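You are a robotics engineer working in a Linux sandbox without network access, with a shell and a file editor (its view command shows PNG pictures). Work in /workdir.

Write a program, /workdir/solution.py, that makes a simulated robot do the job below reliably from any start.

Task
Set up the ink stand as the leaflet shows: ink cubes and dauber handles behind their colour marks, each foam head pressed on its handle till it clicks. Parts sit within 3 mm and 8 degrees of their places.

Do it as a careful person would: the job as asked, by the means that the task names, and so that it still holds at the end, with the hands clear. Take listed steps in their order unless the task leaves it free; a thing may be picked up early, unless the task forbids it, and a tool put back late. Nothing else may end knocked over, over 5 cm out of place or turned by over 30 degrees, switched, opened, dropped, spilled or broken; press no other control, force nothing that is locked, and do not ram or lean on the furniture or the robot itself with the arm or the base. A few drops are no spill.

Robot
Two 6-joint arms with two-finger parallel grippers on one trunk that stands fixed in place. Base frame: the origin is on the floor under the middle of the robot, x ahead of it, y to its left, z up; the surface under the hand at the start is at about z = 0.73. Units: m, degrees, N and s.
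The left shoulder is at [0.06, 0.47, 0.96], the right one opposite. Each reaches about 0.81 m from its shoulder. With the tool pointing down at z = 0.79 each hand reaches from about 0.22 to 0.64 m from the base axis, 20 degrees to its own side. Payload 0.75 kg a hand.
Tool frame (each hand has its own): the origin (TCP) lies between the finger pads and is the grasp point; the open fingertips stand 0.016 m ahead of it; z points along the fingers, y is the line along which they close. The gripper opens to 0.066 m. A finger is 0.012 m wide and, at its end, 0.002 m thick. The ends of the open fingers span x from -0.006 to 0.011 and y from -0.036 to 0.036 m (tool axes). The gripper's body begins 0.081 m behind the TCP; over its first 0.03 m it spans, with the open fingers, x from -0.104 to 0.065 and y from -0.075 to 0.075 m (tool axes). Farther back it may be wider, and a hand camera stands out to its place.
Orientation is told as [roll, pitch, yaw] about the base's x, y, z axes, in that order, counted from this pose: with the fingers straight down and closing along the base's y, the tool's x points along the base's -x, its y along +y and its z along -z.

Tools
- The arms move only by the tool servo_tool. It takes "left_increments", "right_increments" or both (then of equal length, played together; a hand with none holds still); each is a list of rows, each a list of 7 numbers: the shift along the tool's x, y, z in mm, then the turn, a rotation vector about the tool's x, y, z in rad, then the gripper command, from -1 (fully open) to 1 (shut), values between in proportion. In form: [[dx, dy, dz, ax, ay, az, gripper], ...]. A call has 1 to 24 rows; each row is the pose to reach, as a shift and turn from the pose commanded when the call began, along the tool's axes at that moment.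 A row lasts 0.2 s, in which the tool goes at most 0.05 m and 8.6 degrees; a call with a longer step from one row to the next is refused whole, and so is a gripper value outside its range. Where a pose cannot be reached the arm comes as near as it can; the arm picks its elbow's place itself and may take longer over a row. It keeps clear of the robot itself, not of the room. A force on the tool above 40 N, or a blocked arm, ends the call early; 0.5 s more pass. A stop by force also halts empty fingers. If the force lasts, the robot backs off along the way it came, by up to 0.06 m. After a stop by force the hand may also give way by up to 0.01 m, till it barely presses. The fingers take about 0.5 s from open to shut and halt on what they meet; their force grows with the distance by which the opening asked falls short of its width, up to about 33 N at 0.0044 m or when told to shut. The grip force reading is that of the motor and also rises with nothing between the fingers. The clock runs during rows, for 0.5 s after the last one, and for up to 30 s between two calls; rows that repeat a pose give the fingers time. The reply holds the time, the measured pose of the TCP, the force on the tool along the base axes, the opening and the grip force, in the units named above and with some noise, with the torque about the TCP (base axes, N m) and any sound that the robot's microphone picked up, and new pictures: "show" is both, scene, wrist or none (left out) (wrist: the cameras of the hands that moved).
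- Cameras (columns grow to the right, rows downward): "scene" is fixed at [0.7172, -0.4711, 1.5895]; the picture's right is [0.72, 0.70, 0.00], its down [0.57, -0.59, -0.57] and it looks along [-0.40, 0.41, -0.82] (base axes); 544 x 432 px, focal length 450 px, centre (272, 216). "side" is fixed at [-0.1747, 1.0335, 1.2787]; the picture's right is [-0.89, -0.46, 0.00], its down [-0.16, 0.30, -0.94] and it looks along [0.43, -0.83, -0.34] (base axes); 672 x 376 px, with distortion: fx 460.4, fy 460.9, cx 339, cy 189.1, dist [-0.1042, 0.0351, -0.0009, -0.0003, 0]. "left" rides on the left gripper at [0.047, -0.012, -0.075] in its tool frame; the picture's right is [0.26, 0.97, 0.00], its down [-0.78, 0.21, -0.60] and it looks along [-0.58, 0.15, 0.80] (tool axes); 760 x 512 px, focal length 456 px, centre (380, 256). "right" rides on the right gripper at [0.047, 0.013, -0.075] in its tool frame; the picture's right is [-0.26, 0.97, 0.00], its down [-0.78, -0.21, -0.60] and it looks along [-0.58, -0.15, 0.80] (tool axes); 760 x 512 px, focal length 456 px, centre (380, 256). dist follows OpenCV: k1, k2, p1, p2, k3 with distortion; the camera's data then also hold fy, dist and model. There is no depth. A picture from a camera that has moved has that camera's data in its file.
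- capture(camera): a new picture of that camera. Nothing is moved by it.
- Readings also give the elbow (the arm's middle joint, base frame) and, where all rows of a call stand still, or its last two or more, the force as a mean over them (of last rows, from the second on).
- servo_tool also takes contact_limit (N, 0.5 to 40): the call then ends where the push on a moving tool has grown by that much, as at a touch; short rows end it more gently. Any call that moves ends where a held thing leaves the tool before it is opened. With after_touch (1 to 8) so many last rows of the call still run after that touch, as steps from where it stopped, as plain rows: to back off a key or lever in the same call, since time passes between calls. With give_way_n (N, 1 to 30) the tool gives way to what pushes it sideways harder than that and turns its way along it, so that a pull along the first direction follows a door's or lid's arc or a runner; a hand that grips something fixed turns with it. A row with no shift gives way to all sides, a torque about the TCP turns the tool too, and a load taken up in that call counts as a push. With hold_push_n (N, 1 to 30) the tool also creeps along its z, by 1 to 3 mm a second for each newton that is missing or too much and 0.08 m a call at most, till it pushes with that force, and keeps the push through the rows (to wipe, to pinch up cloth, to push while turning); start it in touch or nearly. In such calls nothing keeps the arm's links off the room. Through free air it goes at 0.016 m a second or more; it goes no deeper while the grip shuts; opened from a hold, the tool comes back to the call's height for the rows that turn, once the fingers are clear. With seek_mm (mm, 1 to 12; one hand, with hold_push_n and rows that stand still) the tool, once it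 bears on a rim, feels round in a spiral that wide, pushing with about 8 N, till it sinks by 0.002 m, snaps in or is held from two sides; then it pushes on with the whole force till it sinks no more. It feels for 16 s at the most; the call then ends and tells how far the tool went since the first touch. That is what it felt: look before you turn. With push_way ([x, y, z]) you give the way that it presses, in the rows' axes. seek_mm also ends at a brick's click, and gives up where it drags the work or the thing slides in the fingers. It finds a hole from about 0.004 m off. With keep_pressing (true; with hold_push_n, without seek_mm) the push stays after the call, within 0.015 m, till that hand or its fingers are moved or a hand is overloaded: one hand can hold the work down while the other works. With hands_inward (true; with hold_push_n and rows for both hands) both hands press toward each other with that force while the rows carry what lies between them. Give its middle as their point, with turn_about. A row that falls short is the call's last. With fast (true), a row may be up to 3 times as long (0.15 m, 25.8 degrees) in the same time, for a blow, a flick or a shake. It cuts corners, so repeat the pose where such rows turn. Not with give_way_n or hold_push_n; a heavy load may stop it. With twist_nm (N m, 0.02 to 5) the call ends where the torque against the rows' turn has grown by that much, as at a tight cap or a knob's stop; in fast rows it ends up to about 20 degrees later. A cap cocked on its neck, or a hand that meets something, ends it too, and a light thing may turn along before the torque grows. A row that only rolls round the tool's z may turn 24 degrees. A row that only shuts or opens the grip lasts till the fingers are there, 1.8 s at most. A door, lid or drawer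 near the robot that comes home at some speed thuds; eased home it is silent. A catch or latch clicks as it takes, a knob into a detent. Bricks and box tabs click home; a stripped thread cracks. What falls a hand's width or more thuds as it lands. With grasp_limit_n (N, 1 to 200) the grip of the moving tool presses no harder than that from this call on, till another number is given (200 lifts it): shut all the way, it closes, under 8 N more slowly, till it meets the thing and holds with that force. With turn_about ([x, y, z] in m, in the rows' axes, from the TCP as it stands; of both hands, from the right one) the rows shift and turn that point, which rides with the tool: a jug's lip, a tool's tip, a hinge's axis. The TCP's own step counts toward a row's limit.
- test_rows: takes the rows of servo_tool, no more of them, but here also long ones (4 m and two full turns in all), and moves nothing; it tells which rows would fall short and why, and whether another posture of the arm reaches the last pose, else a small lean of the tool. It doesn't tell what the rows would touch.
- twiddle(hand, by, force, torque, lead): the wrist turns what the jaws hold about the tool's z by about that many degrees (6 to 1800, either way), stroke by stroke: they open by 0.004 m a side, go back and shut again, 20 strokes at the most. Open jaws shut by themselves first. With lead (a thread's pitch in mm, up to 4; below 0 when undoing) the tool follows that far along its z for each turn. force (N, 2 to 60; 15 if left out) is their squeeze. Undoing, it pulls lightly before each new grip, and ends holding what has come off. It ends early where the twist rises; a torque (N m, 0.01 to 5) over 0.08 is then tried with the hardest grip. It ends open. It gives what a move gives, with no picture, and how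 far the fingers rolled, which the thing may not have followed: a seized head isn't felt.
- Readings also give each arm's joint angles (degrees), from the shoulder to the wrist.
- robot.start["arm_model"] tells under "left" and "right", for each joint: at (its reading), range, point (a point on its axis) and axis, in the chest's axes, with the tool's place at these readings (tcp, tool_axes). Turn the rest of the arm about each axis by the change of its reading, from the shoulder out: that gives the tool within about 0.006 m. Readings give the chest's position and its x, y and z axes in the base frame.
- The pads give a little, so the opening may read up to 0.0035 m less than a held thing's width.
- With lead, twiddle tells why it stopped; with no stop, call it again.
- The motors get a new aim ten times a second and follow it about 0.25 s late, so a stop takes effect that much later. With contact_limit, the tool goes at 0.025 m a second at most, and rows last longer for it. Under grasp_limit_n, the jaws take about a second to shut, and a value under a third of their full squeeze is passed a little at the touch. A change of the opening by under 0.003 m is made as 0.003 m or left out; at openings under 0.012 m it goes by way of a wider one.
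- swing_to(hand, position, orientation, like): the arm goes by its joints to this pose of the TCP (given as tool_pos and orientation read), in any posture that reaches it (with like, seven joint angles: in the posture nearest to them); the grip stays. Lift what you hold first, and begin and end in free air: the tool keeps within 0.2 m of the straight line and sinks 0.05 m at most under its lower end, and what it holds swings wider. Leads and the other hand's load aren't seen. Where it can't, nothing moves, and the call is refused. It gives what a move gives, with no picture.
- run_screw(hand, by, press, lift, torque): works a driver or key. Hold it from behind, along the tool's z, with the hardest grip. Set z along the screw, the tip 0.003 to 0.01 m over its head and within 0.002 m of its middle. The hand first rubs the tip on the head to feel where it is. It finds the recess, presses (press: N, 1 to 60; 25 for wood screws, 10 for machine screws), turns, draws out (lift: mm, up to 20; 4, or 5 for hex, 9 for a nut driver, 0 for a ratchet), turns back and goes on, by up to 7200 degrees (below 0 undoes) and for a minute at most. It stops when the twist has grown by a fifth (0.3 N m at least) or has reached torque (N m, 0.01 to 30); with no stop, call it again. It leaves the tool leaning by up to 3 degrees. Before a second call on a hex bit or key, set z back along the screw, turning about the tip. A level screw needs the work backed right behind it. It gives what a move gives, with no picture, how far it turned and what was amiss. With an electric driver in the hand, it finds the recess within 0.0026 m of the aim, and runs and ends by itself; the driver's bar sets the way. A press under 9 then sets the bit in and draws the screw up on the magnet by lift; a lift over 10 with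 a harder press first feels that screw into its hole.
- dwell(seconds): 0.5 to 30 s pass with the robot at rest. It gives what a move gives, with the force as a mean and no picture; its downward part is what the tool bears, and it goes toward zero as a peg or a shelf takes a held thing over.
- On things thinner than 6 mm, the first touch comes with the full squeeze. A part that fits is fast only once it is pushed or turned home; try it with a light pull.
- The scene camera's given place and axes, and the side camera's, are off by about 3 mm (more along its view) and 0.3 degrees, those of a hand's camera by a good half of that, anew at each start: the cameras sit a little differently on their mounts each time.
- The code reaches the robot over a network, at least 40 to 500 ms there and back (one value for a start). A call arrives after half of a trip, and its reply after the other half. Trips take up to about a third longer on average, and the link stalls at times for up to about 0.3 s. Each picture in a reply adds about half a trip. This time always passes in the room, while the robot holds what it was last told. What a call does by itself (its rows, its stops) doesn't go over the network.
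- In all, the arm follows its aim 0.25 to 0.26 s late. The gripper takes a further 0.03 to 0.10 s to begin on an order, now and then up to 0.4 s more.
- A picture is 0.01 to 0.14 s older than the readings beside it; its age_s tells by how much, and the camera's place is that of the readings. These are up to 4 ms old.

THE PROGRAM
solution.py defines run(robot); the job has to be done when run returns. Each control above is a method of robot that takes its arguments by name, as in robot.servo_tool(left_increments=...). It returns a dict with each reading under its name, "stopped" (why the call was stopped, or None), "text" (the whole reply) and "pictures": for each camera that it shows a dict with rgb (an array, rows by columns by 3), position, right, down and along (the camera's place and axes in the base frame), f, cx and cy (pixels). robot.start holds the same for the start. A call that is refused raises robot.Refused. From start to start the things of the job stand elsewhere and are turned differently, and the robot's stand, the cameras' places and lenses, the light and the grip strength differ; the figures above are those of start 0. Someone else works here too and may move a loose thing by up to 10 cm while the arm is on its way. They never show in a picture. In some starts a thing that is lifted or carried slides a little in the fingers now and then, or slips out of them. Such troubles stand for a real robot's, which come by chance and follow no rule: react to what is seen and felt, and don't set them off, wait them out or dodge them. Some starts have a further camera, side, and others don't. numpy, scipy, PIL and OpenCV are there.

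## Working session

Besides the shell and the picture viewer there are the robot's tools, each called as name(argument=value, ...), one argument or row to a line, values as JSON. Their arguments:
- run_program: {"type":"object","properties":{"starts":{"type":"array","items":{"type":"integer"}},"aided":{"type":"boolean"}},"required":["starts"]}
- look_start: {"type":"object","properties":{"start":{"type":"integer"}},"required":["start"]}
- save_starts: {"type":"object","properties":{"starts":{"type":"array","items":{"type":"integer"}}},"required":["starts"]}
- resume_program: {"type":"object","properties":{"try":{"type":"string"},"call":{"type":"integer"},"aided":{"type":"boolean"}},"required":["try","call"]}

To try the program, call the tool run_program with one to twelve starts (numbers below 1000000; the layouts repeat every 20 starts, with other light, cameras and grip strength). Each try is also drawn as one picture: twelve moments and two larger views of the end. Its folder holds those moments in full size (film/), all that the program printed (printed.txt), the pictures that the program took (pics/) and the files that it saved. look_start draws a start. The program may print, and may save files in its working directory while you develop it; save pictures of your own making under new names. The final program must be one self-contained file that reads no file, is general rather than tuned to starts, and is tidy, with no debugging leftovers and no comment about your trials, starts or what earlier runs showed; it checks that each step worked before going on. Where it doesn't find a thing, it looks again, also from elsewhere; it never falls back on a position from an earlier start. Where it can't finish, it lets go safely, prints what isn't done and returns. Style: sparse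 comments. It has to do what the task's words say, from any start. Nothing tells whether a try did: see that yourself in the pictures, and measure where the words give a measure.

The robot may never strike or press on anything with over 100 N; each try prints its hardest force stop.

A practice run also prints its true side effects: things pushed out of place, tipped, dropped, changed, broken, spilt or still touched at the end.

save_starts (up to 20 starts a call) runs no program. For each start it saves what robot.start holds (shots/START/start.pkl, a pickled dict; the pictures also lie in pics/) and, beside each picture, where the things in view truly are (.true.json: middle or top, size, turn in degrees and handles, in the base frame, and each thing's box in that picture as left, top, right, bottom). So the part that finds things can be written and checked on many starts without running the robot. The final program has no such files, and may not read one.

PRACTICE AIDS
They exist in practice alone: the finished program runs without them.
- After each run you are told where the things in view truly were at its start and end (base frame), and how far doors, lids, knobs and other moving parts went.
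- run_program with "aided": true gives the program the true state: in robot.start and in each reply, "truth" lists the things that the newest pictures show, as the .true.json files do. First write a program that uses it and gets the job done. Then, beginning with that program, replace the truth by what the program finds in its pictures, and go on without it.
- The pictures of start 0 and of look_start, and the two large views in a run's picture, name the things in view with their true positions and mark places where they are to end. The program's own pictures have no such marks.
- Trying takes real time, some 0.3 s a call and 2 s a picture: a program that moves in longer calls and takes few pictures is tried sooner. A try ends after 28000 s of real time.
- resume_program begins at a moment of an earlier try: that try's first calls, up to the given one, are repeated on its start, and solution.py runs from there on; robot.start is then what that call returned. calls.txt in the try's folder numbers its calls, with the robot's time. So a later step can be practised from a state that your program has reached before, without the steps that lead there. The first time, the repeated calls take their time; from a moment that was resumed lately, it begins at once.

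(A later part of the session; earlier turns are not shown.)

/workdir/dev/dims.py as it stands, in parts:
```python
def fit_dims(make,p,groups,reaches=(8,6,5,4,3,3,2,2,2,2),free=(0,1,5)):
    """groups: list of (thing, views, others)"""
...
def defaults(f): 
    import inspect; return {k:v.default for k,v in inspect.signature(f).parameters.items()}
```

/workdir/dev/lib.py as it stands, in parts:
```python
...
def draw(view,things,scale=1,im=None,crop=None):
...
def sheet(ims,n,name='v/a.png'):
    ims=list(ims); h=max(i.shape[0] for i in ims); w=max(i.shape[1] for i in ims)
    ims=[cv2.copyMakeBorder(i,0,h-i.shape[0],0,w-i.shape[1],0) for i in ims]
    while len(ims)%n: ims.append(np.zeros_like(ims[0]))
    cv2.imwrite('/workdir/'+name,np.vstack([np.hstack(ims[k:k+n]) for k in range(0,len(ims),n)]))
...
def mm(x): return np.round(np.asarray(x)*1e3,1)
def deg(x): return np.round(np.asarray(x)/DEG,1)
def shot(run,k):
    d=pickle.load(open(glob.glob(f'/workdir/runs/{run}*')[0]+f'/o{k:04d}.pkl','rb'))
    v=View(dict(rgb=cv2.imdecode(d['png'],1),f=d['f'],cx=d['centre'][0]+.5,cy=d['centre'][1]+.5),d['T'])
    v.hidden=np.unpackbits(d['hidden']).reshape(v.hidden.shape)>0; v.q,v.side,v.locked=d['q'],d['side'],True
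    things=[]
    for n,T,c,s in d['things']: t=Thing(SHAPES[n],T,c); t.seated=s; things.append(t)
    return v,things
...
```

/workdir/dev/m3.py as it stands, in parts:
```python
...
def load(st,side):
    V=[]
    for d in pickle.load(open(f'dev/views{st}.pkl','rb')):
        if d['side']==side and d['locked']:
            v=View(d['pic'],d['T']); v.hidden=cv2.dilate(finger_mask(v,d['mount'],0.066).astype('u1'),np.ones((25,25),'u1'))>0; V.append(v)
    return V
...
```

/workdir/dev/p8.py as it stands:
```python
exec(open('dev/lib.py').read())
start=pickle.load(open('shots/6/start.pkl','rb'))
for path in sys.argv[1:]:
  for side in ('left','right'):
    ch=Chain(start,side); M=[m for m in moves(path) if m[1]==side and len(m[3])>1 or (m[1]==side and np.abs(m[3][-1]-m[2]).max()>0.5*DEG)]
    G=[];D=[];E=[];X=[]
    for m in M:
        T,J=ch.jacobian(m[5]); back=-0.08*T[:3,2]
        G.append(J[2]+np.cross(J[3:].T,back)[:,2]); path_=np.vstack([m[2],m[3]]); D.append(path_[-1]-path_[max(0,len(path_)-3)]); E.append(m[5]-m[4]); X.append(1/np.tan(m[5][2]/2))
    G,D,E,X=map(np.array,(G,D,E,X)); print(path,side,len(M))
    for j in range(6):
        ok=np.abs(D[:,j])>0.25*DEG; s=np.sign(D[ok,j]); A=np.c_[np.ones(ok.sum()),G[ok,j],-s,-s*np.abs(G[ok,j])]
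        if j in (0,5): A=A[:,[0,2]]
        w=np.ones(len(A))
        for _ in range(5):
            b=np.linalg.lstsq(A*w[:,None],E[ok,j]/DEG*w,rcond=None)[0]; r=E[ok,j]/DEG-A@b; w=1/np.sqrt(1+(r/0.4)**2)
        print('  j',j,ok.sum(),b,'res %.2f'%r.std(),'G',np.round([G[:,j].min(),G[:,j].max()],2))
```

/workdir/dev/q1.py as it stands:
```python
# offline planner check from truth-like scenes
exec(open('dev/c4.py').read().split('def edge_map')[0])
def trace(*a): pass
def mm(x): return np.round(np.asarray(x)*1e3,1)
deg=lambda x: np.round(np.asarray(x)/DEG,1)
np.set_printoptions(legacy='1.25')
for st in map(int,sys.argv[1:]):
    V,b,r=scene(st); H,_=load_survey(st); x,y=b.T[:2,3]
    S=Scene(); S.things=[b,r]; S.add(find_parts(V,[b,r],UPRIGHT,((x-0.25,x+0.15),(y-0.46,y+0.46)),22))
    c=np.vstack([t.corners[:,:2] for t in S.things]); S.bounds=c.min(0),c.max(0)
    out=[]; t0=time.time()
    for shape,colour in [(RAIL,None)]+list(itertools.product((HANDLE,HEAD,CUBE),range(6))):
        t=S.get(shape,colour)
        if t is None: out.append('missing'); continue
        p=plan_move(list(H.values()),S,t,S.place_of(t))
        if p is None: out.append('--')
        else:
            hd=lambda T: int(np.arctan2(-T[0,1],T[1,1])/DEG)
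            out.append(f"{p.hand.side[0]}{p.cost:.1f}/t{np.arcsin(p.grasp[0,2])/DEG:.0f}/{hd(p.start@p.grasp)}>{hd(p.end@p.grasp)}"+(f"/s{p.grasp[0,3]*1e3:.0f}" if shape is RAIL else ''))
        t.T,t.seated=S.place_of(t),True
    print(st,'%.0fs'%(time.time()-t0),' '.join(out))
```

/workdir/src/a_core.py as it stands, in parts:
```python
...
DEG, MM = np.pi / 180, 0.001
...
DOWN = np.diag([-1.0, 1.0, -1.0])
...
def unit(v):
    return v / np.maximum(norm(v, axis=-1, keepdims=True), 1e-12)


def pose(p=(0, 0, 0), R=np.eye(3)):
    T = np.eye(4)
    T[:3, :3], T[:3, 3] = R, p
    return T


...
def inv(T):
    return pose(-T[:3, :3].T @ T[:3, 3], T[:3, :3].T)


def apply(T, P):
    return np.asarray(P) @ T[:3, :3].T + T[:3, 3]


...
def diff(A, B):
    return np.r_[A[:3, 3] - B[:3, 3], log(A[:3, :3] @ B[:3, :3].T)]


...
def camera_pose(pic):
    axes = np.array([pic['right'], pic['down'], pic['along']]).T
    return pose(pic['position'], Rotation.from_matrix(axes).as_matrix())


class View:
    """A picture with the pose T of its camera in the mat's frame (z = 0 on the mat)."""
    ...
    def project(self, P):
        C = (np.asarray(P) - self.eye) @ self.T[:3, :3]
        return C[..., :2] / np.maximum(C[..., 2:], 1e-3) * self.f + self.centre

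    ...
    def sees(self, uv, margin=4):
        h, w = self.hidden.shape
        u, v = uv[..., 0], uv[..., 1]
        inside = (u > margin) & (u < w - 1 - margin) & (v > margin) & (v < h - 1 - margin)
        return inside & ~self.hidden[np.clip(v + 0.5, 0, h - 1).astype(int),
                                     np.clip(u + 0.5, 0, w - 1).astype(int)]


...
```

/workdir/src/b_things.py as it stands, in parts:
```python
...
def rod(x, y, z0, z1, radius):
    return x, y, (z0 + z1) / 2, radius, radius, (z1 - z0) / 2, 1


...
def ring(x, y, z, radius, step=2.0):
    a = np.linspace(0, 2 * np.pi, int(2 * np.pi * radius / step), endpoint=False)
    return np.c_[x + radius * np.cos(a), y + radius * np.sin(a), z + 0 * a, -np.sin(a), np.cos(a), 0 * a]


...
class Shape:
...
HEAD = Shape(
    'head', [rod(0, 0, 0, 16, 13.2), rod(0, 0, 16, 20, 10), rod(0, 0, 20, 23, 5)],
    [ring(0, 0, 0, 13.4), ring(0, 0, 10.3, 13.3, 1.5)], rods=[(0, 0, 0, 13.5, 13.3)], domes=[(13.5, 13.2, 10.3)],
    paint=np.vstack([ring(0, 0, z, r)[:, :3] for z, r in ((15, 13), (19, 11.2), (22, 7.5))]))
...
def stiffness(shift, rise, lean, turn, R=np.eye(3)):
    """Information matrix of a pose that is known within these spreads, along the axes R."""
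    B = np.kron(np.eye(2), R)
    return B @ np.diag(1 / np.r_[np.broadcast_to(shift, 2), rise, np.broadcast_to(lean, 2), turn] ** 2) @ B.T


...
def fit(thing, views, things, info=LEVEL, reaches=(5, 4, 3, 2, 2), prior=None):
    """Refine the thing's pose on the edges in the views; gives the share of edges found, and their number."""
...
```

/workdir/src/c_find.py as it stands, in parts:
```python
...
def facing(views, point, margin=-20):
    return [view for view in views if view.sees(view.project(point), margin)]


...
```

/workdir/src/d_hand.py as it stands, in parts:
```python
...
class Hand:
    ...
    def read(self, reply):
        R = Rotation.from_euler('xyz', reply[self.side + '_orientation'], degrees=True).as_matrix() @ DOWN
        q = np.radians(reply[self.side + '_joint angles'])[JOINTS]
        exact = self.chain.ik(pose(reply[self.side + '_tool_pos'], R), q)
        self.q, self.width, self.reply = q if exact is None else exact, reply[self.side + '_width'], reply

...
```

View /workdir/v/a.png

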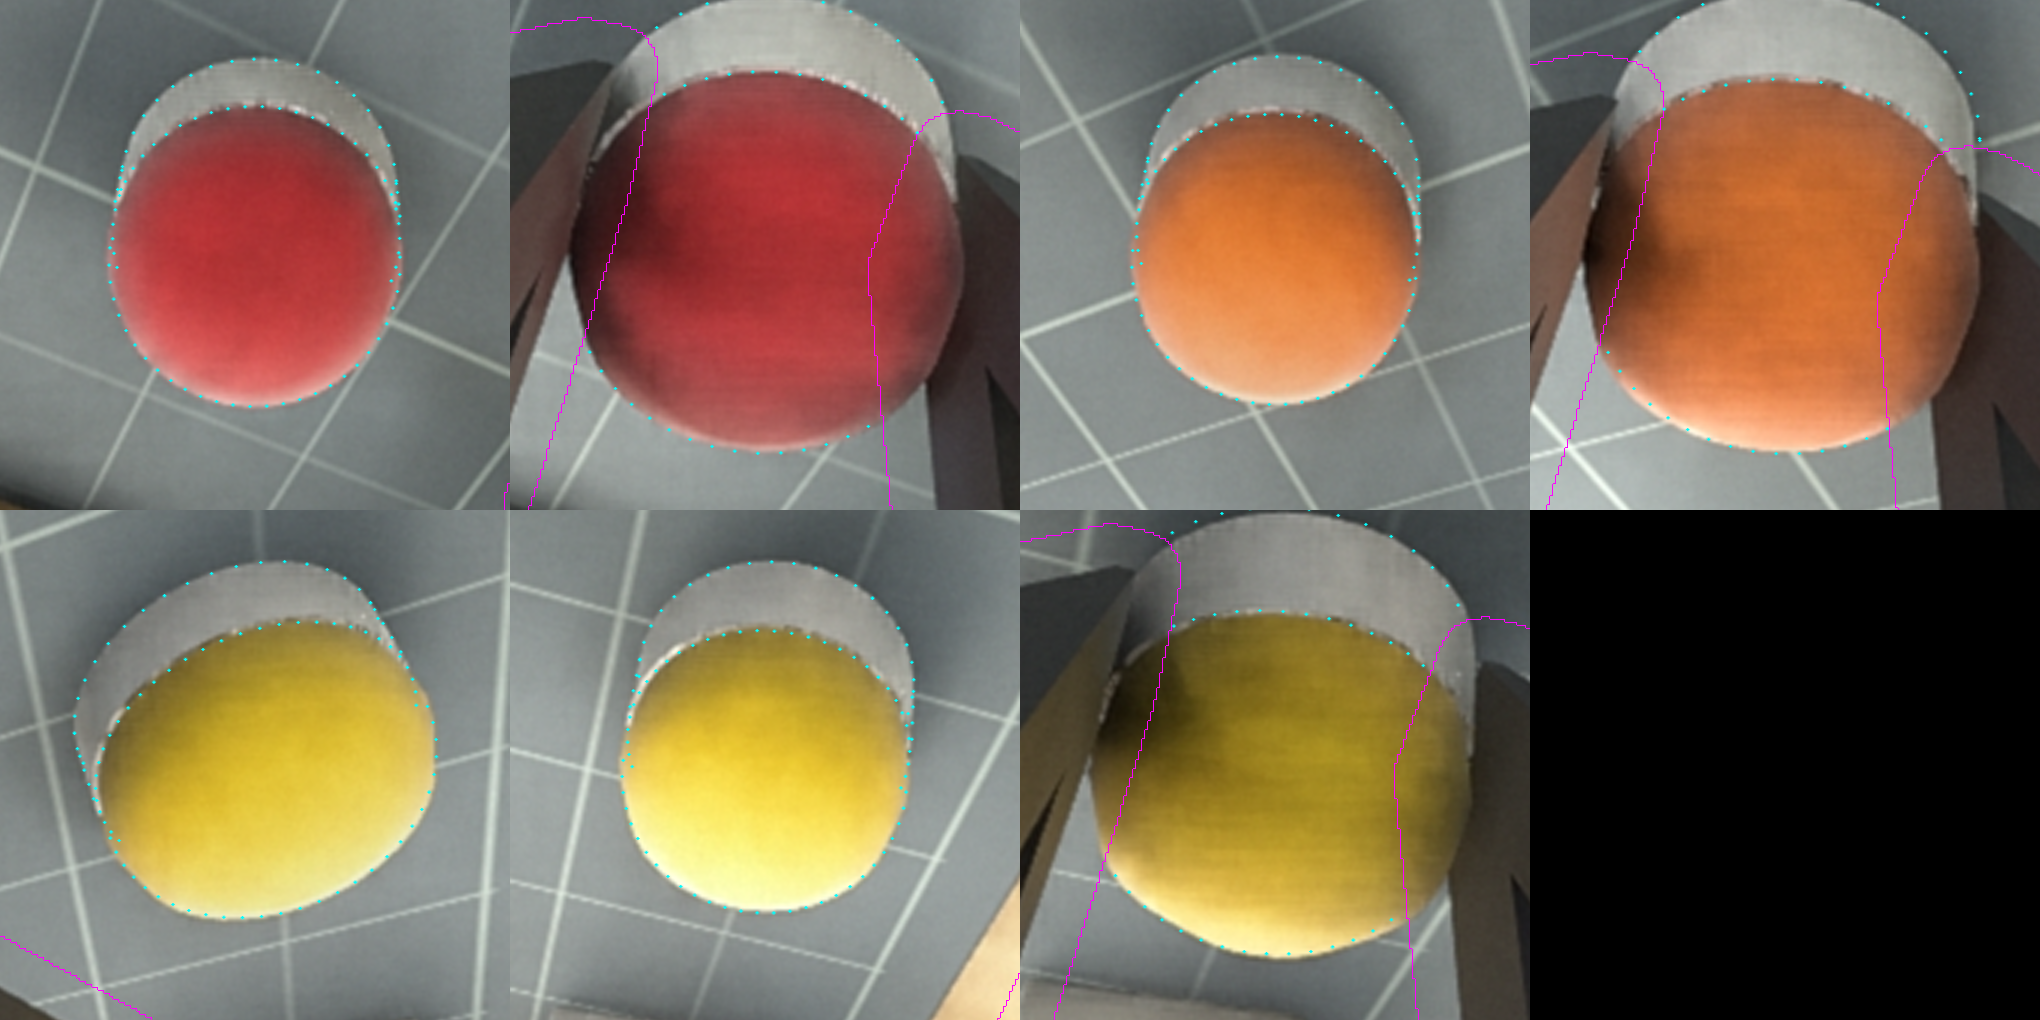

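```bash
cd /workdir && cat > dev/h3.py <<'EOF'
exec(open('dev/lib.py').read()); exec(open('dev/dims.py').read())
groups=[]
for a,b,c in ((271,277,0),(304,309,1),(339,348,2)):
    va,th=shot('012',a); vb,th2=shot('012',b)
    t=next(t for t in th if t.shape is HEAD and t.colour==c)
    groups.append((t,[va],[])); groups.append((copy.copy(t),[vb],[]))
    for o in th:
        if o.shape is HEAD and o is not t and not o.seated and facing([va],o.middle,40): groups.append((o,[va],[x for x in th if x is not o]))
print(len(groups))
def mk(R=13.4,r=13.3,cup=10.3,dz=13.5,dr=13.2,dh=10.3):
    return Shape('head',[rod(0,0,0,cup,R-0.2),rod(0,0,cup,16,dr-0.5),rod(0,0,16,20,9),rod(0,0,20,23,5)],[ring(0,0,0,R),ring(0,0,cup,r,1.5)],rods=[(0,0,0,9,R)],domes=[(dz,dr,dh)])
fit_dims(mk,defaults(mk),groups,free=(0,1))
ims=[]
for t,V,o in groups:
    for v in V:
        ims.append(draw(v,[t],2,crop=(t.middle,95)))
        s=copy.copy(t); q=fit(s,[v],[],stiffness(0.002,0.002,2*DEG,1e-5)); print(q,mm(diff(s.T,t.T)[:3]),deg(diff(s.T,t.T)[3:]))
sheet(ims,4)
EOF
python dev/h3.py
```

```text
7
head q=0.80 R=13.65(0.05) r=13.08(0.06) cup=9.01(0.13) dz=15.01(0.41) dr=13.18(0.09) dh=9.26(0.57)
(np.float64(0.7917439942760423), 89) [ 0.  -0.1 -0.1] [ 0.  -0.1  0. ]
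(np.float64(0.890621588058412), 43) [ 0.1 -0.2 -0.4] [ 0.3 -0.2 -0. ]
(np.float64(0.8045232375914854), 88) [-0.2  0.1  0.4] [-0.2 -0.4 -0. ]
(np.float64(0.8441123919668448), 46) [ 0.3 -0.1 -0.3] [ 0.4 -0.6  0. ]
(np.float64(0.7720213213039149), 89) [-0.2 -0.   0.4] [ 0.3 -0.6  0. ]
(np.float64(0.7993740597079015), 89) [ 0.1  0.  -0.1] [ 0.  -0.1  0. ]
(np.float64(0.8609273947987849), 42) [-0.3 -0.1  0.2] [-0.   0.4 -0. ]
```

View /workdir/v/a.png

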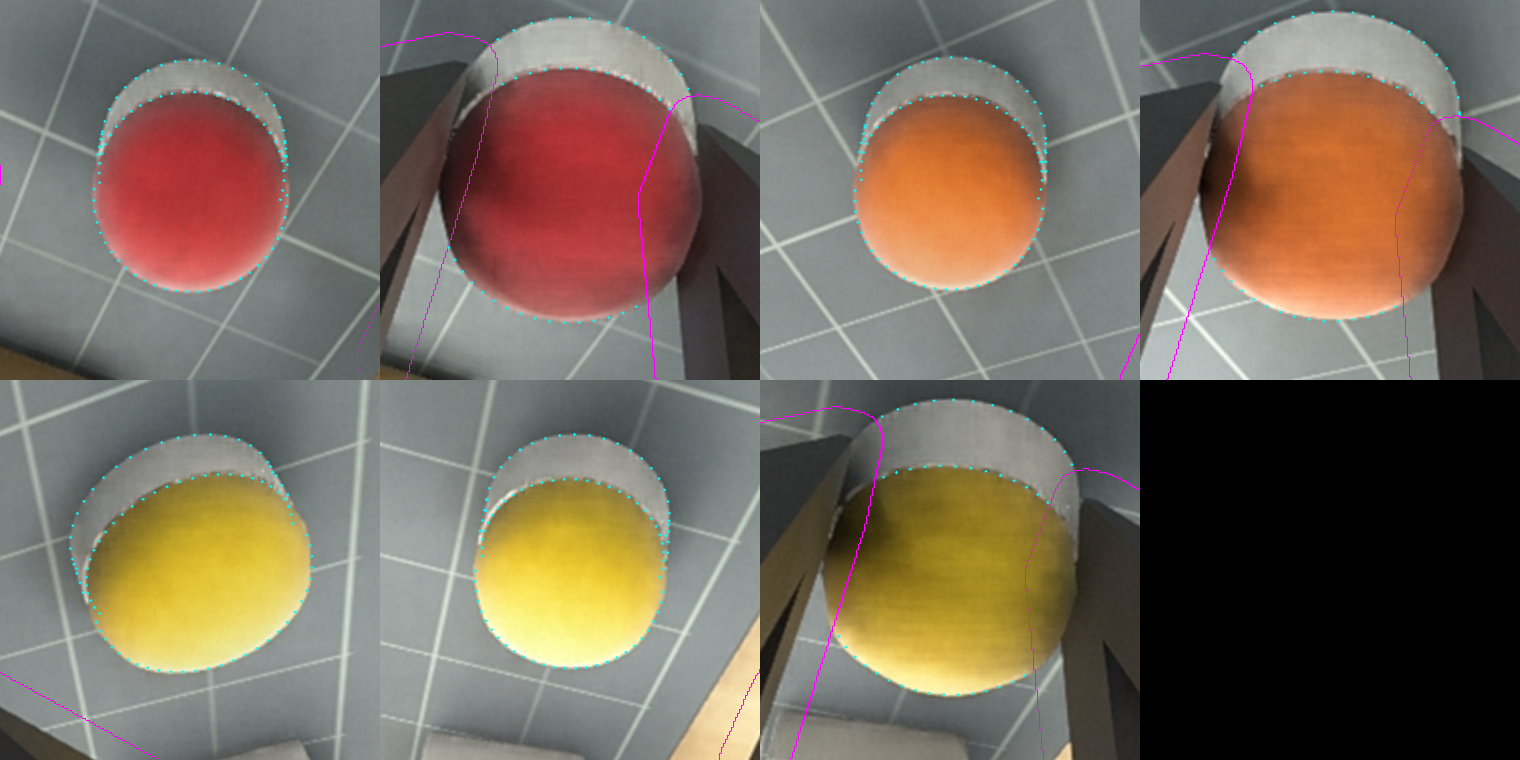

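```bash
cd /workdir && python dev/p8.py runs/012_start6/moves.pkl runs/011_start6/moves.pkl; cat dev/sv.py; ls /tmp/sc*.pkl; time python dev/q1.py 3 1 4
```

```text
runs/012_start6/moves.pkl left 95
  j 0 26 [-0.046  0.116] res 0.21 G [0. 0.]
  j 1 68 [-1.181 -3.653  0.306  1.273] res 0.30 G [-0.63 -0.25]
  j 2 88 [ 1.342  5.711  0.677 -0.717] res 0.55 G [-0.34 -0.2 ]
  j 3 48 [  0.598 -19.463   0.132  -0.742] res 0.47 G [-0.02  0.03]
  j 4 86 [  0.161  -2.931   0.496 -11.69 ] res 0.44 G [-0.05  0.03]
  j 5 58 [-0.191  0.323] res 0.51 G [-0.  0.]
runs/012_start6/moves.pkl right 94
  j 0 25 [-0.008  0.069] res 0.20 G [0. 0.]
  j 1 65 [-1.122 -4.205  0.399  1.155] res 0.32 G [-0.61 -0.24]
  j 2 85 [ 2.583 11.458  0.944 -1.318] res 0.69 G [-0.33 -0.2 ]
  j 3 21 [ 0.54  -2.587  0.227  5.844] res 0.23 G [-0.02  0.04]
  j 4 85 [ 0.517 -0.281  0.307 -1.154] res 0.51 G [-0.03  0.04]
  j 5 39 [-0.134  0.12 ] res 0.35 G [-0.  0.]
exec(open('dev/lib.py').read())
def load_survey(st,run='007'):
    start,out=pickle.load(open(f'runs/{run}_start{st}/survey.pkl','rb'))
    class R: pass
    R.start=start; H={}; V={}
    for s in ('left','right'):
        h=Hand(R,s); ds=[d for d in out if d['side']==s]; h.cal.x,h.cal.P,h.cal.count=ds[0]['cal']; H[s]=h; V[s]=[]
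        for d in ds:
            v=View(d['pic'],None); v.hidden=finger_mask(v,h.cal.mount(),0.066,14); v.q=d['q']; v.side=s
            x,P,c=h.cal.x,h.cal.P,h.cal.count; h.cal.locate(v,v.q); h.cal.x,h.cal.P,h.cal.count=x,P,c; V[s].append(v)
    return H,V
def truth(st):
    out=[]
    for cam in ('scene','left','right'):
        for t in json.load(open(f'shots/{st}/pics/000_{cam}.true.json'))['things']:
            sh={'base':BASE,'rail':RAIL,'cube':CUBE,'handle':HANDLE,'head':HEAD}.get(t['name'].split()[-1])
            if sh and not any(o.shape is sh and norm(o.T[:2,3]-t['centre'][:2])<0.005 for o in out): out.append(Thing(sh,flat_pose(*t['centre'][:2],0,t['yaw']*DEG)))
    return out
STARTS=(0,1,3,4,9,14,17,18)
/tmp/sc0.pkl
/tmp/sc1.pkl
/tmp/sc14.pkl
/tmp/sc17.pkl
/tmp/sc18.pkl
/tmp/sc3.pkl
/tmp/sc4.pkl
/tmp/sc9.pkl
3 5s r0.1/t0/90>94/s2 missing l1.7/t21/-40>-65 l0.6/t15/-60>-65 r0.0/t0/39>54 r0.2/t8/60>74 r1.1/t15/39>74 l3.5/t34/-79>-65 l2.0/t21/-60>-65 l1.1/t15/0>-45 r0.3/t0/79>74 r1.0/t15/59>74 r1.8/t15/100>74 -- -- -- r3.4/t0/-172>-175 -- --
1 1s r4.5/t21/90>89/s-102 -- -- r3.0/t34/60>49 r1.8/t26/19>49 r1.2/t21/19>49 r0.7/t15/20>49 -- -- -- r2.0/t21/60>29 r1.5/t15/60>29 r0.9/t15/19>9 -- -- -- r1.8/t8/7>0 r1.6/t8/-12>0 r1.5/t0/-18>0
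4 3s r0.4/t0/90>89/s-23 r2.2/t26/60>49 -- r0.7/t15/60>49 r0.2/t8/20>49 r0.1/t0/39>49 r0.1/t0/19>49 l3.0/t30/-39>-50 -- -- r0.5/t8/59>49 r0.3/t0/60>49 r0.3/t0/39>49 l4.2/t30/-24>0 -- -- r1.4/t0/8>0 r1.6/t8/-13>0 r1.4/t0/-5>0Traceback (most recent call last):
  File "/workdir/dev/p8.py", line 5, in <module>
    ch=Chain(start,side); M=[m for m in moves(path) if m[1]==side and len(m[3])>1 or (m[1]==side and np.abs(m[3][-1]-m[2]).max()>0.5*DEG)]
                                        ~~~~~^^^^^^
  File "<string>", line 35, in moves
FileNotFoundError: [Errno 2] No such file or directory: 'runs/011_start6/moves.pkl'

real	0m23.415s
user	0m21.728s
sys	0m0.693s
```

```bash
cd /workdir && ls runs/012_start6/film runs/012_start6/pics | head -30; python - <<'EOF'
import cv2,glob,numpy as np
fs=sorted(glob.glob('/workdir/runs/012_start6/film/*'))
for f in fs[:3]: print(f,cv2.imread(f).shape)
fs=sorted(glob.glob('/workdir/shots/*/pics/000_side.png')); print(fs)
ims=[cv2.imread(f) for f in fs[:6]]
h=max(i.shape[0] for i in ims); w=max(i.shape[1] for i in ims)
ims=[cv2.copyMakeBorder(i,0,h-i.shape[0],0,w-i.shape[1],0) for i in ims]
o=np.vstack([np.hstack(ims[:3]),np.hstack(ims[3:6])]); o=(255*(o/255.)**0.6).astype('u1'); cv2.imwrite('/workdir/v/a.png',o)
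EOF
```

```text
runs/012_start6/film:
00_0s.png
01_26s.png
02_54s.png
03_86s.png
04_110s.png
05_138s.png
06_182s.png
07_226s.png
08_281s.png
09_348s.png
10_429s.png
11_518s.png

runs/012_start6/pics:
000_left.json
000_left.png
000_right.json
000_right.png
000_scene.json
000_scene.png
000_side.json
000_side.png
004_left.json
004_left.png
006_left.json
006_left.png
009_left.json
009_left.png
011_left.json
/workdir/runs/012_start6/film/00_0s.png (400, 640, 3)
/workdir/runs/012_start6/film/01_26s.png (400, 640, 3)
/workdir/runs/012_start6/film/02_54s.png (400, 640, 3)
['/workdir/shots/0/pics/000_side.png', '/workdir/shots/1/pics/000_side.png', '/workdir/shots/10/pics/000_side.png', '/workdir/shots/11/pics/000_side.png', '/workdir/shots/12/pics/000_side.png', '/workdir/shots/13/pics/000_side.png', '/workdir/shots/14/pics/000_side.png', '/workdir/shots/15/pics/000_side.png', '/workdir/shots/16/pics/000_side.png', '/workdir/shots/17/pics/000_side.png', '/workdir/shots/18/pics/000_side.png', '/workdir/shots/19/pics/000_side.png', '/workdir/shots/2/pics/000_side.png', '/workdir/shots/3/pics/000_side.png', '/workdir/shots/4/pics/000_side.png', '/workdir/shots/5/pics/000_side.png', '/workdir/shots/6/pics/000_side.png', '/workdir/shots/7/pics/000_side.png', '/workdir/shots/8/pics/000_side.png', '/workdir/shots/9/pics/000_side.png']
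```

View /workdir/v/a.png

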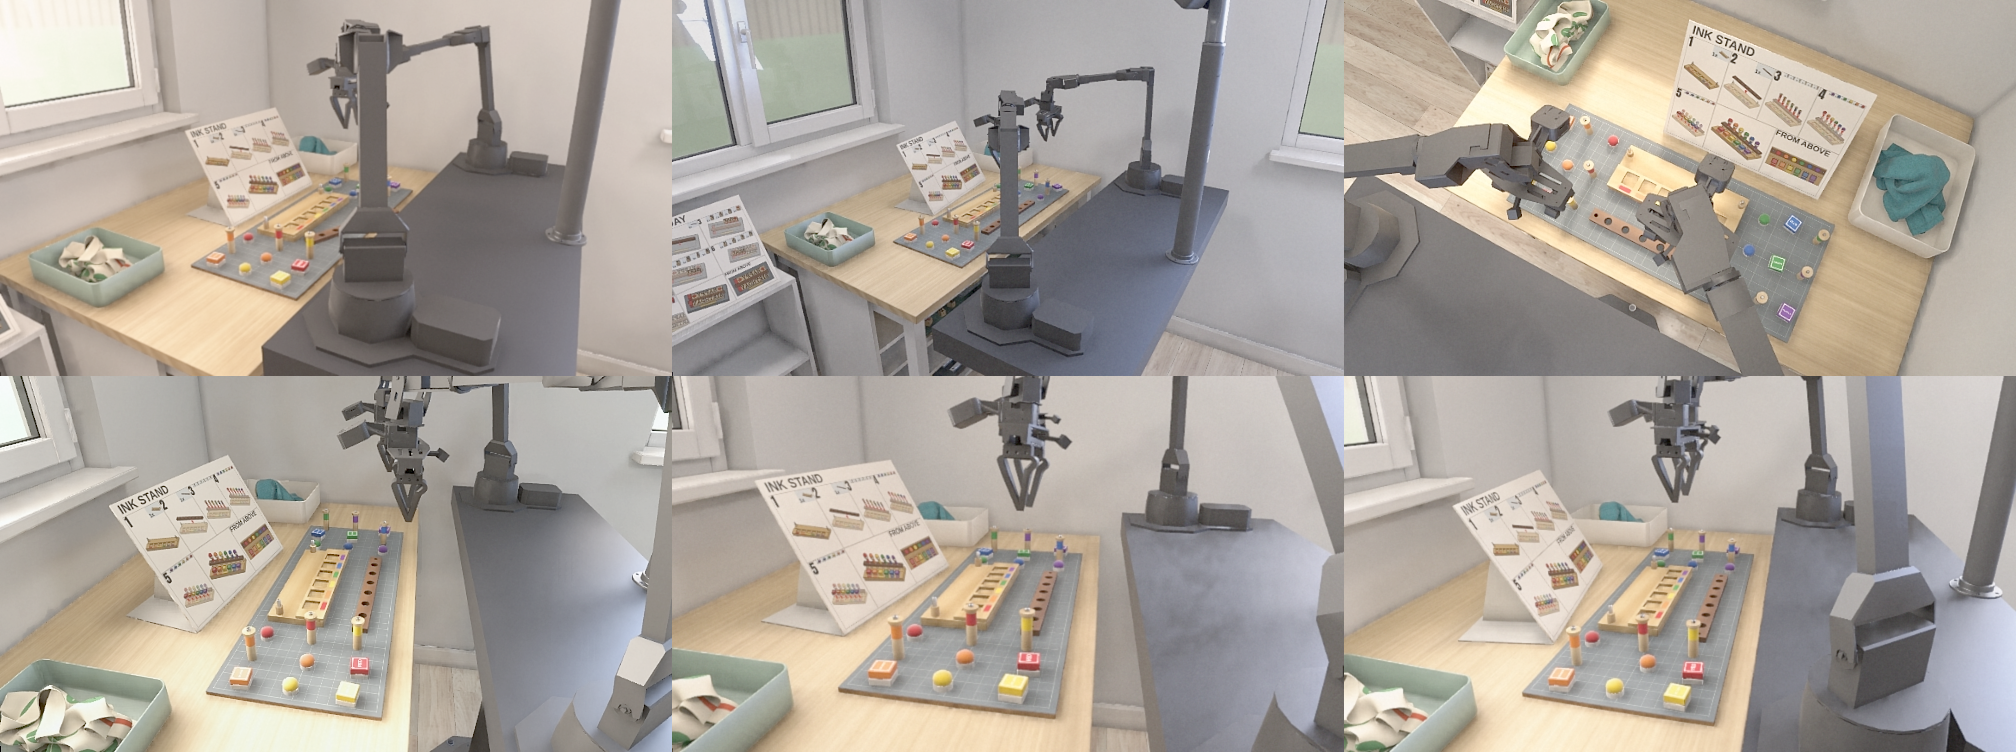

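```bash
cd /workdir && cat > dev/k1.py <<'EOF'
exec(open('dev/lib.py').read())
ims=[]
for st in range(20):
    s=pickle.load(open(f'shots/{st}/start.pkl','rb'))
    for cam in ('side','scene'):
      pic=s['pictures'][cam]; v=View(pic,camera_pose(pic))
      for side in ('left','right'):
        R=Rotation.from_euler('xyz',s[side+'_orientation'],degrees=True).as_matrix()@DOWN; T=pose(s[side+'_tool_pos'],R)
        e=apply(inv(T),v.eye)+(0,0,0.09); c=v.project(apply(T,(0,0,-0.09)))
        if v.sees(c,30): print(st,cam,side,np.round(unit(e),2),'px/mm %.2f'%(v.f/norm(e)/1000),v.rgb.shape)
EOF
python dev/k1.py | sort -k1,1n | awk '{print}' | head -70
```

```text
0 scene right [-0.5  -0.4  -0.77] px/mm 0.66 (432, 544, 3)
0 side left [ 0.43  0.9  -0.1 ] px/mm 0.44 (376, 672, 3)
0 side right [ 0.39  0.91 -0.16] px/mm 0.34 (376, 672, 3)
1 scene left [-0.52  0.74 -0.43] px/mm 0.54 (432, 544, 3)
1 scene right [-0.37  0.86 -0.36] px/mm 0.43 (432, 544, 3)
1 side left [ 0.54  0.8  -0.24] px/mm 0.33 (376, 672, 3)
1 side right [ 0.46  0.86 -0.21] px/mm 0.26 (376, 672, 3)
2 scene left [-0.77  0.24 -0.6 ] px/mm 0.67 (432, 544, 3)
2 scene right [-0.63  0.6  -0.5 ] px/mm 0.58 (432, 544, 3)
2 side left [ 0.26  0.93 -0.27] px/mm 0.45 (376, 672, 3)
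2 side right [ 0.22  0.95 -0.22] px/mm 0.35 (376, 672, 3)
3 scene left [-0.46  0.18 -0.87] px/mm 0.64 (432, 544, 3)
3 scene right [-0.42  0.59 -0.69] px/mm 0.55 (432, 544, 3)
3 side left [ 0.47  0.88 -0.07] px/mm 0.63 (376, 672, 3)
3 side right [ 0.3   0.95 -0.01] px/mm 0.43 (376, 672, 3)
4 scene left [ 0.28  0.57 -0.77] px/mm 0.62 (432, 544, 3)
4 scene right [ 0.31  0.75 -0.58] px/mm 0.46 (432, 544, 3)
4 side left [0.28 0.96 0.01] px/mm 0.72 (376, 672, 3)
4 side right [ 0.28  0.96 -0.01] px/mm 0.42 (376, 672, 3)
5 scene left [-0.78  0.11 -0.61] px/mm 0.61 (432, 544, 3)
5 scene right [-0.78  0.34 -0.52] px/mm 0.60 (432, 544, 3)
5 side left [ 0.37  0.93 -0.05] px/mm 0.62 (376, 672, 3)
5 side right [0.27 0.96 0.01] px/mm 0.48 (376, 672, 3)
6 scene left [-0.51 -0.62 -0.6 ] px/mm 0.51 (432, 544, 3)
6 scene right [-0.67 -0.41 -0.62] px/mm 0.58 (432, 544, 3)
6 side left [ 0.86  0.5  -0.04] px/mm 0.60 (376, 672, 3)
7 scene left [ 0.07  0.87 -0.49] px/mm 0.78 (432, 544, 3)
7 scene right [ 0.04  0.94 -0.34] px/mm 0.54 (432, 544, 3)
7 side left [ 0.32  0.89 -0.33] px/mm 0.34 (376, 672, 3)
7 side right [ 0.26  0.92 -0.29] px/mm 0.28 (376, 672, 3)
8 scene left [-0.82 -0.17 -0.54] px/mm 0.60 (432, 544, 3)
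8 scene right [-0.77  0.15 -0.62] px/mm 0.57 (432, 544, 3)
8 side left [ 0.3   0.95 -0.08] px/mm 0.46 (376, 672, 3)
8 side right [ 0.24  0.96 -0.15] px/mm 0.36 (376, 672, 3)
9 scene left [-0.38 -0.67 -0.63] px/mm 0.54 (432, 544, 3)
9 scene right [-0.43 -0.48 -0.76] px/mm 0.67 (432, 544, 3)
9 side left [0.12 0.99 0.01] px/mm 0.62 (376, 672, 3)
9 side right [ 0.1   0.99 -0.02] px/mm 0.47 (376, 672, 3)
10 scene left [-0.65  0.32 -0.69] px/mm 0.65 (432, 544, 3)
10 scene right [-0.54  0.57 -0.63] px/mm 0.58 (432, 544, 3)
10 side left [ 0.16 -0.44 -0.89] px/mm 0.64 (376, 672, 3)
10 side right [ 0.23 -0.12 -0.97] px/mm 0.69 (376, 672, 3)
11 scene left [ 0.16 -0.73 -0.66] px/mm 0.54 (432, 544, 3)
11 scene right [ 0.3  -0.45 -0.84] px/mm 0.70 (432, 544, 3)
11 side left [ 0.02  0.98 -0.2 ] px/mm 0.61 (376, 672, 3)
11 side right [ 0.06  0.99 -0.16] px/mm 0.41 (376, 672, 3)
12 scene left [-0.85  0.14 -0.5 ] px/mm 0.64 (432, 544, 3)
12 scene right [-0.69  0.6  -0.41] px/mm 0.56 (432, 544, 3)
12 side left [ 0.16  0.99 -0.01] px/mm 0.69 (376, 672, 3)
12 side right [0.14 0.99 0.01] px/mm 0.42 (376, 672, 3)
13 scene left [ 0.82  0.43 -0.38] px/mm 0.64 (432, 544, 3)
13 scene right [ 0.68  0.67 -0.3 ] px/mm 0.49 (432, 544, 3)
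13 side left [ 0.24  0.97 -0.04] px/mm 0.62 (376, 672, 3)
13 side right [ 0.21  0.98 -0.05] px/mm 0.43 (376, 672, 3)
14 scene left [ 0.26  0.89 -0.39] px/mm 0.58 (432, 544, 3)
14 scene right [ 0.21  0.91 -0.35] px/mm 0.48 (432, 544, 3)
14 side left [-0.6   0.8   0.01] px/mm 0.56 (376, 672, 3)
14 side right [-0.49  0.87 -0.02] px/mm 0.45 (376, 672, 3)
15 scene left [ 0.36  0.52 -0.78] px/mm 0.62 (432, 544, 3)
15 scene right [ 0.36  0.7  -0.61] px/mm 0.46 (432, 544, 3)
15 side left [-0.73  0.67 -0.12] px/mm 0.56 (376, 672, 3)
15 side right [-0.42  0.9  -0.15] px/mm 0.41 (376, 672, 3)
16 scene left [-0.74 -0.39 -0.54] px/mm 0.58 (432, 544, 3)
16 scene right [-0.73 -0.17 -0.66] px/mm 0.62 (432, 544, 3)
16 side right [ 0.25  0.95 -0.2 ] px/mm 0.44 (376, 672, 3)
17 scene left [-0.72  0.55 -0.43] px/mm 0.71 (432, 544, 3)
17 side left [ 0.2   0.96 -0.18] px/mm 0.61 (376, 672, 3)
18 scene left [ 0.8   0.48 -0.37] px/mm 0.66 (432, 544, 3)
18 scene right [ 0.7   0.63 -0.34] px/mm 0.49 (432, 544, 3)
18 side left [ 0.12  0.99 -0.11] px/mm 0.57 (376, 672, 3)
```

```bash
cd /workdir && cat > dev/k1.py <<'EOF'
exec(open('dev/lib.py').read())
ims=[]
for st,cam,side,plane in ((9,'side','left',0),(12,'side','left',0),(6,'side','left',1),(10,'side','right',2),(13,'scene','left',1),(5,'scene','left',1)):
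    s=pickle.load(open(f'shots/{st}/start.pkl','rb'))
    pic=s['pictures'][cam]; Tc=camera_pose(pic)
    R=Rotation.from_euler('xyz',s[side+'_orientation'],degrees=True).as_matrix()@DOWN; T=pose(s[side+'_tool_pos'],R)
    a,b=np.meshgrid(np.arange(-130,130,0.4),np.arange(-220,40,0.4)); z=0*a
    P=np.stack([(a,z,b),(z,a,b),(a,b+90,z-100)][plane],-1)*MM
    C=apply(inv(Tc)@T,P).reshape(-1,3)
    K=np.array([[pic['f'],0,pic['cx']-.5],[0,pic.get('fy',pic['f']),pic['cy']-.5],[0,0,1]])
    uv=cv2.projectPoints(C,np.zeros(3),np.zeros(3),K,np.array(pic.get('dist',[0.]*5),float))[0].reshape(*a.shape,2).astype('f4')
    im=cv2.remap(pic['rgb'][:,:,::-1].copy(),uv,None,cv2.INTER_CUBIC); im=(255*np.clip(im/170.,0,1)**0.7).astype('u1')
    for k in range(-120,130,20):
        for j in range(-220,40,20):
            c=(0,0,255) if k==0 or j==(0 if plane<2 else -90) else (0,255,255)
            cv2.circle(im,(int((k+130)/.4),int((j+220+(10 if plane==2 else 0))/.4)),2,c,-1)
    ims.append(im)
sheet(ims,3)
EOF
python dev/k1.py
```

```text
(no output)
```

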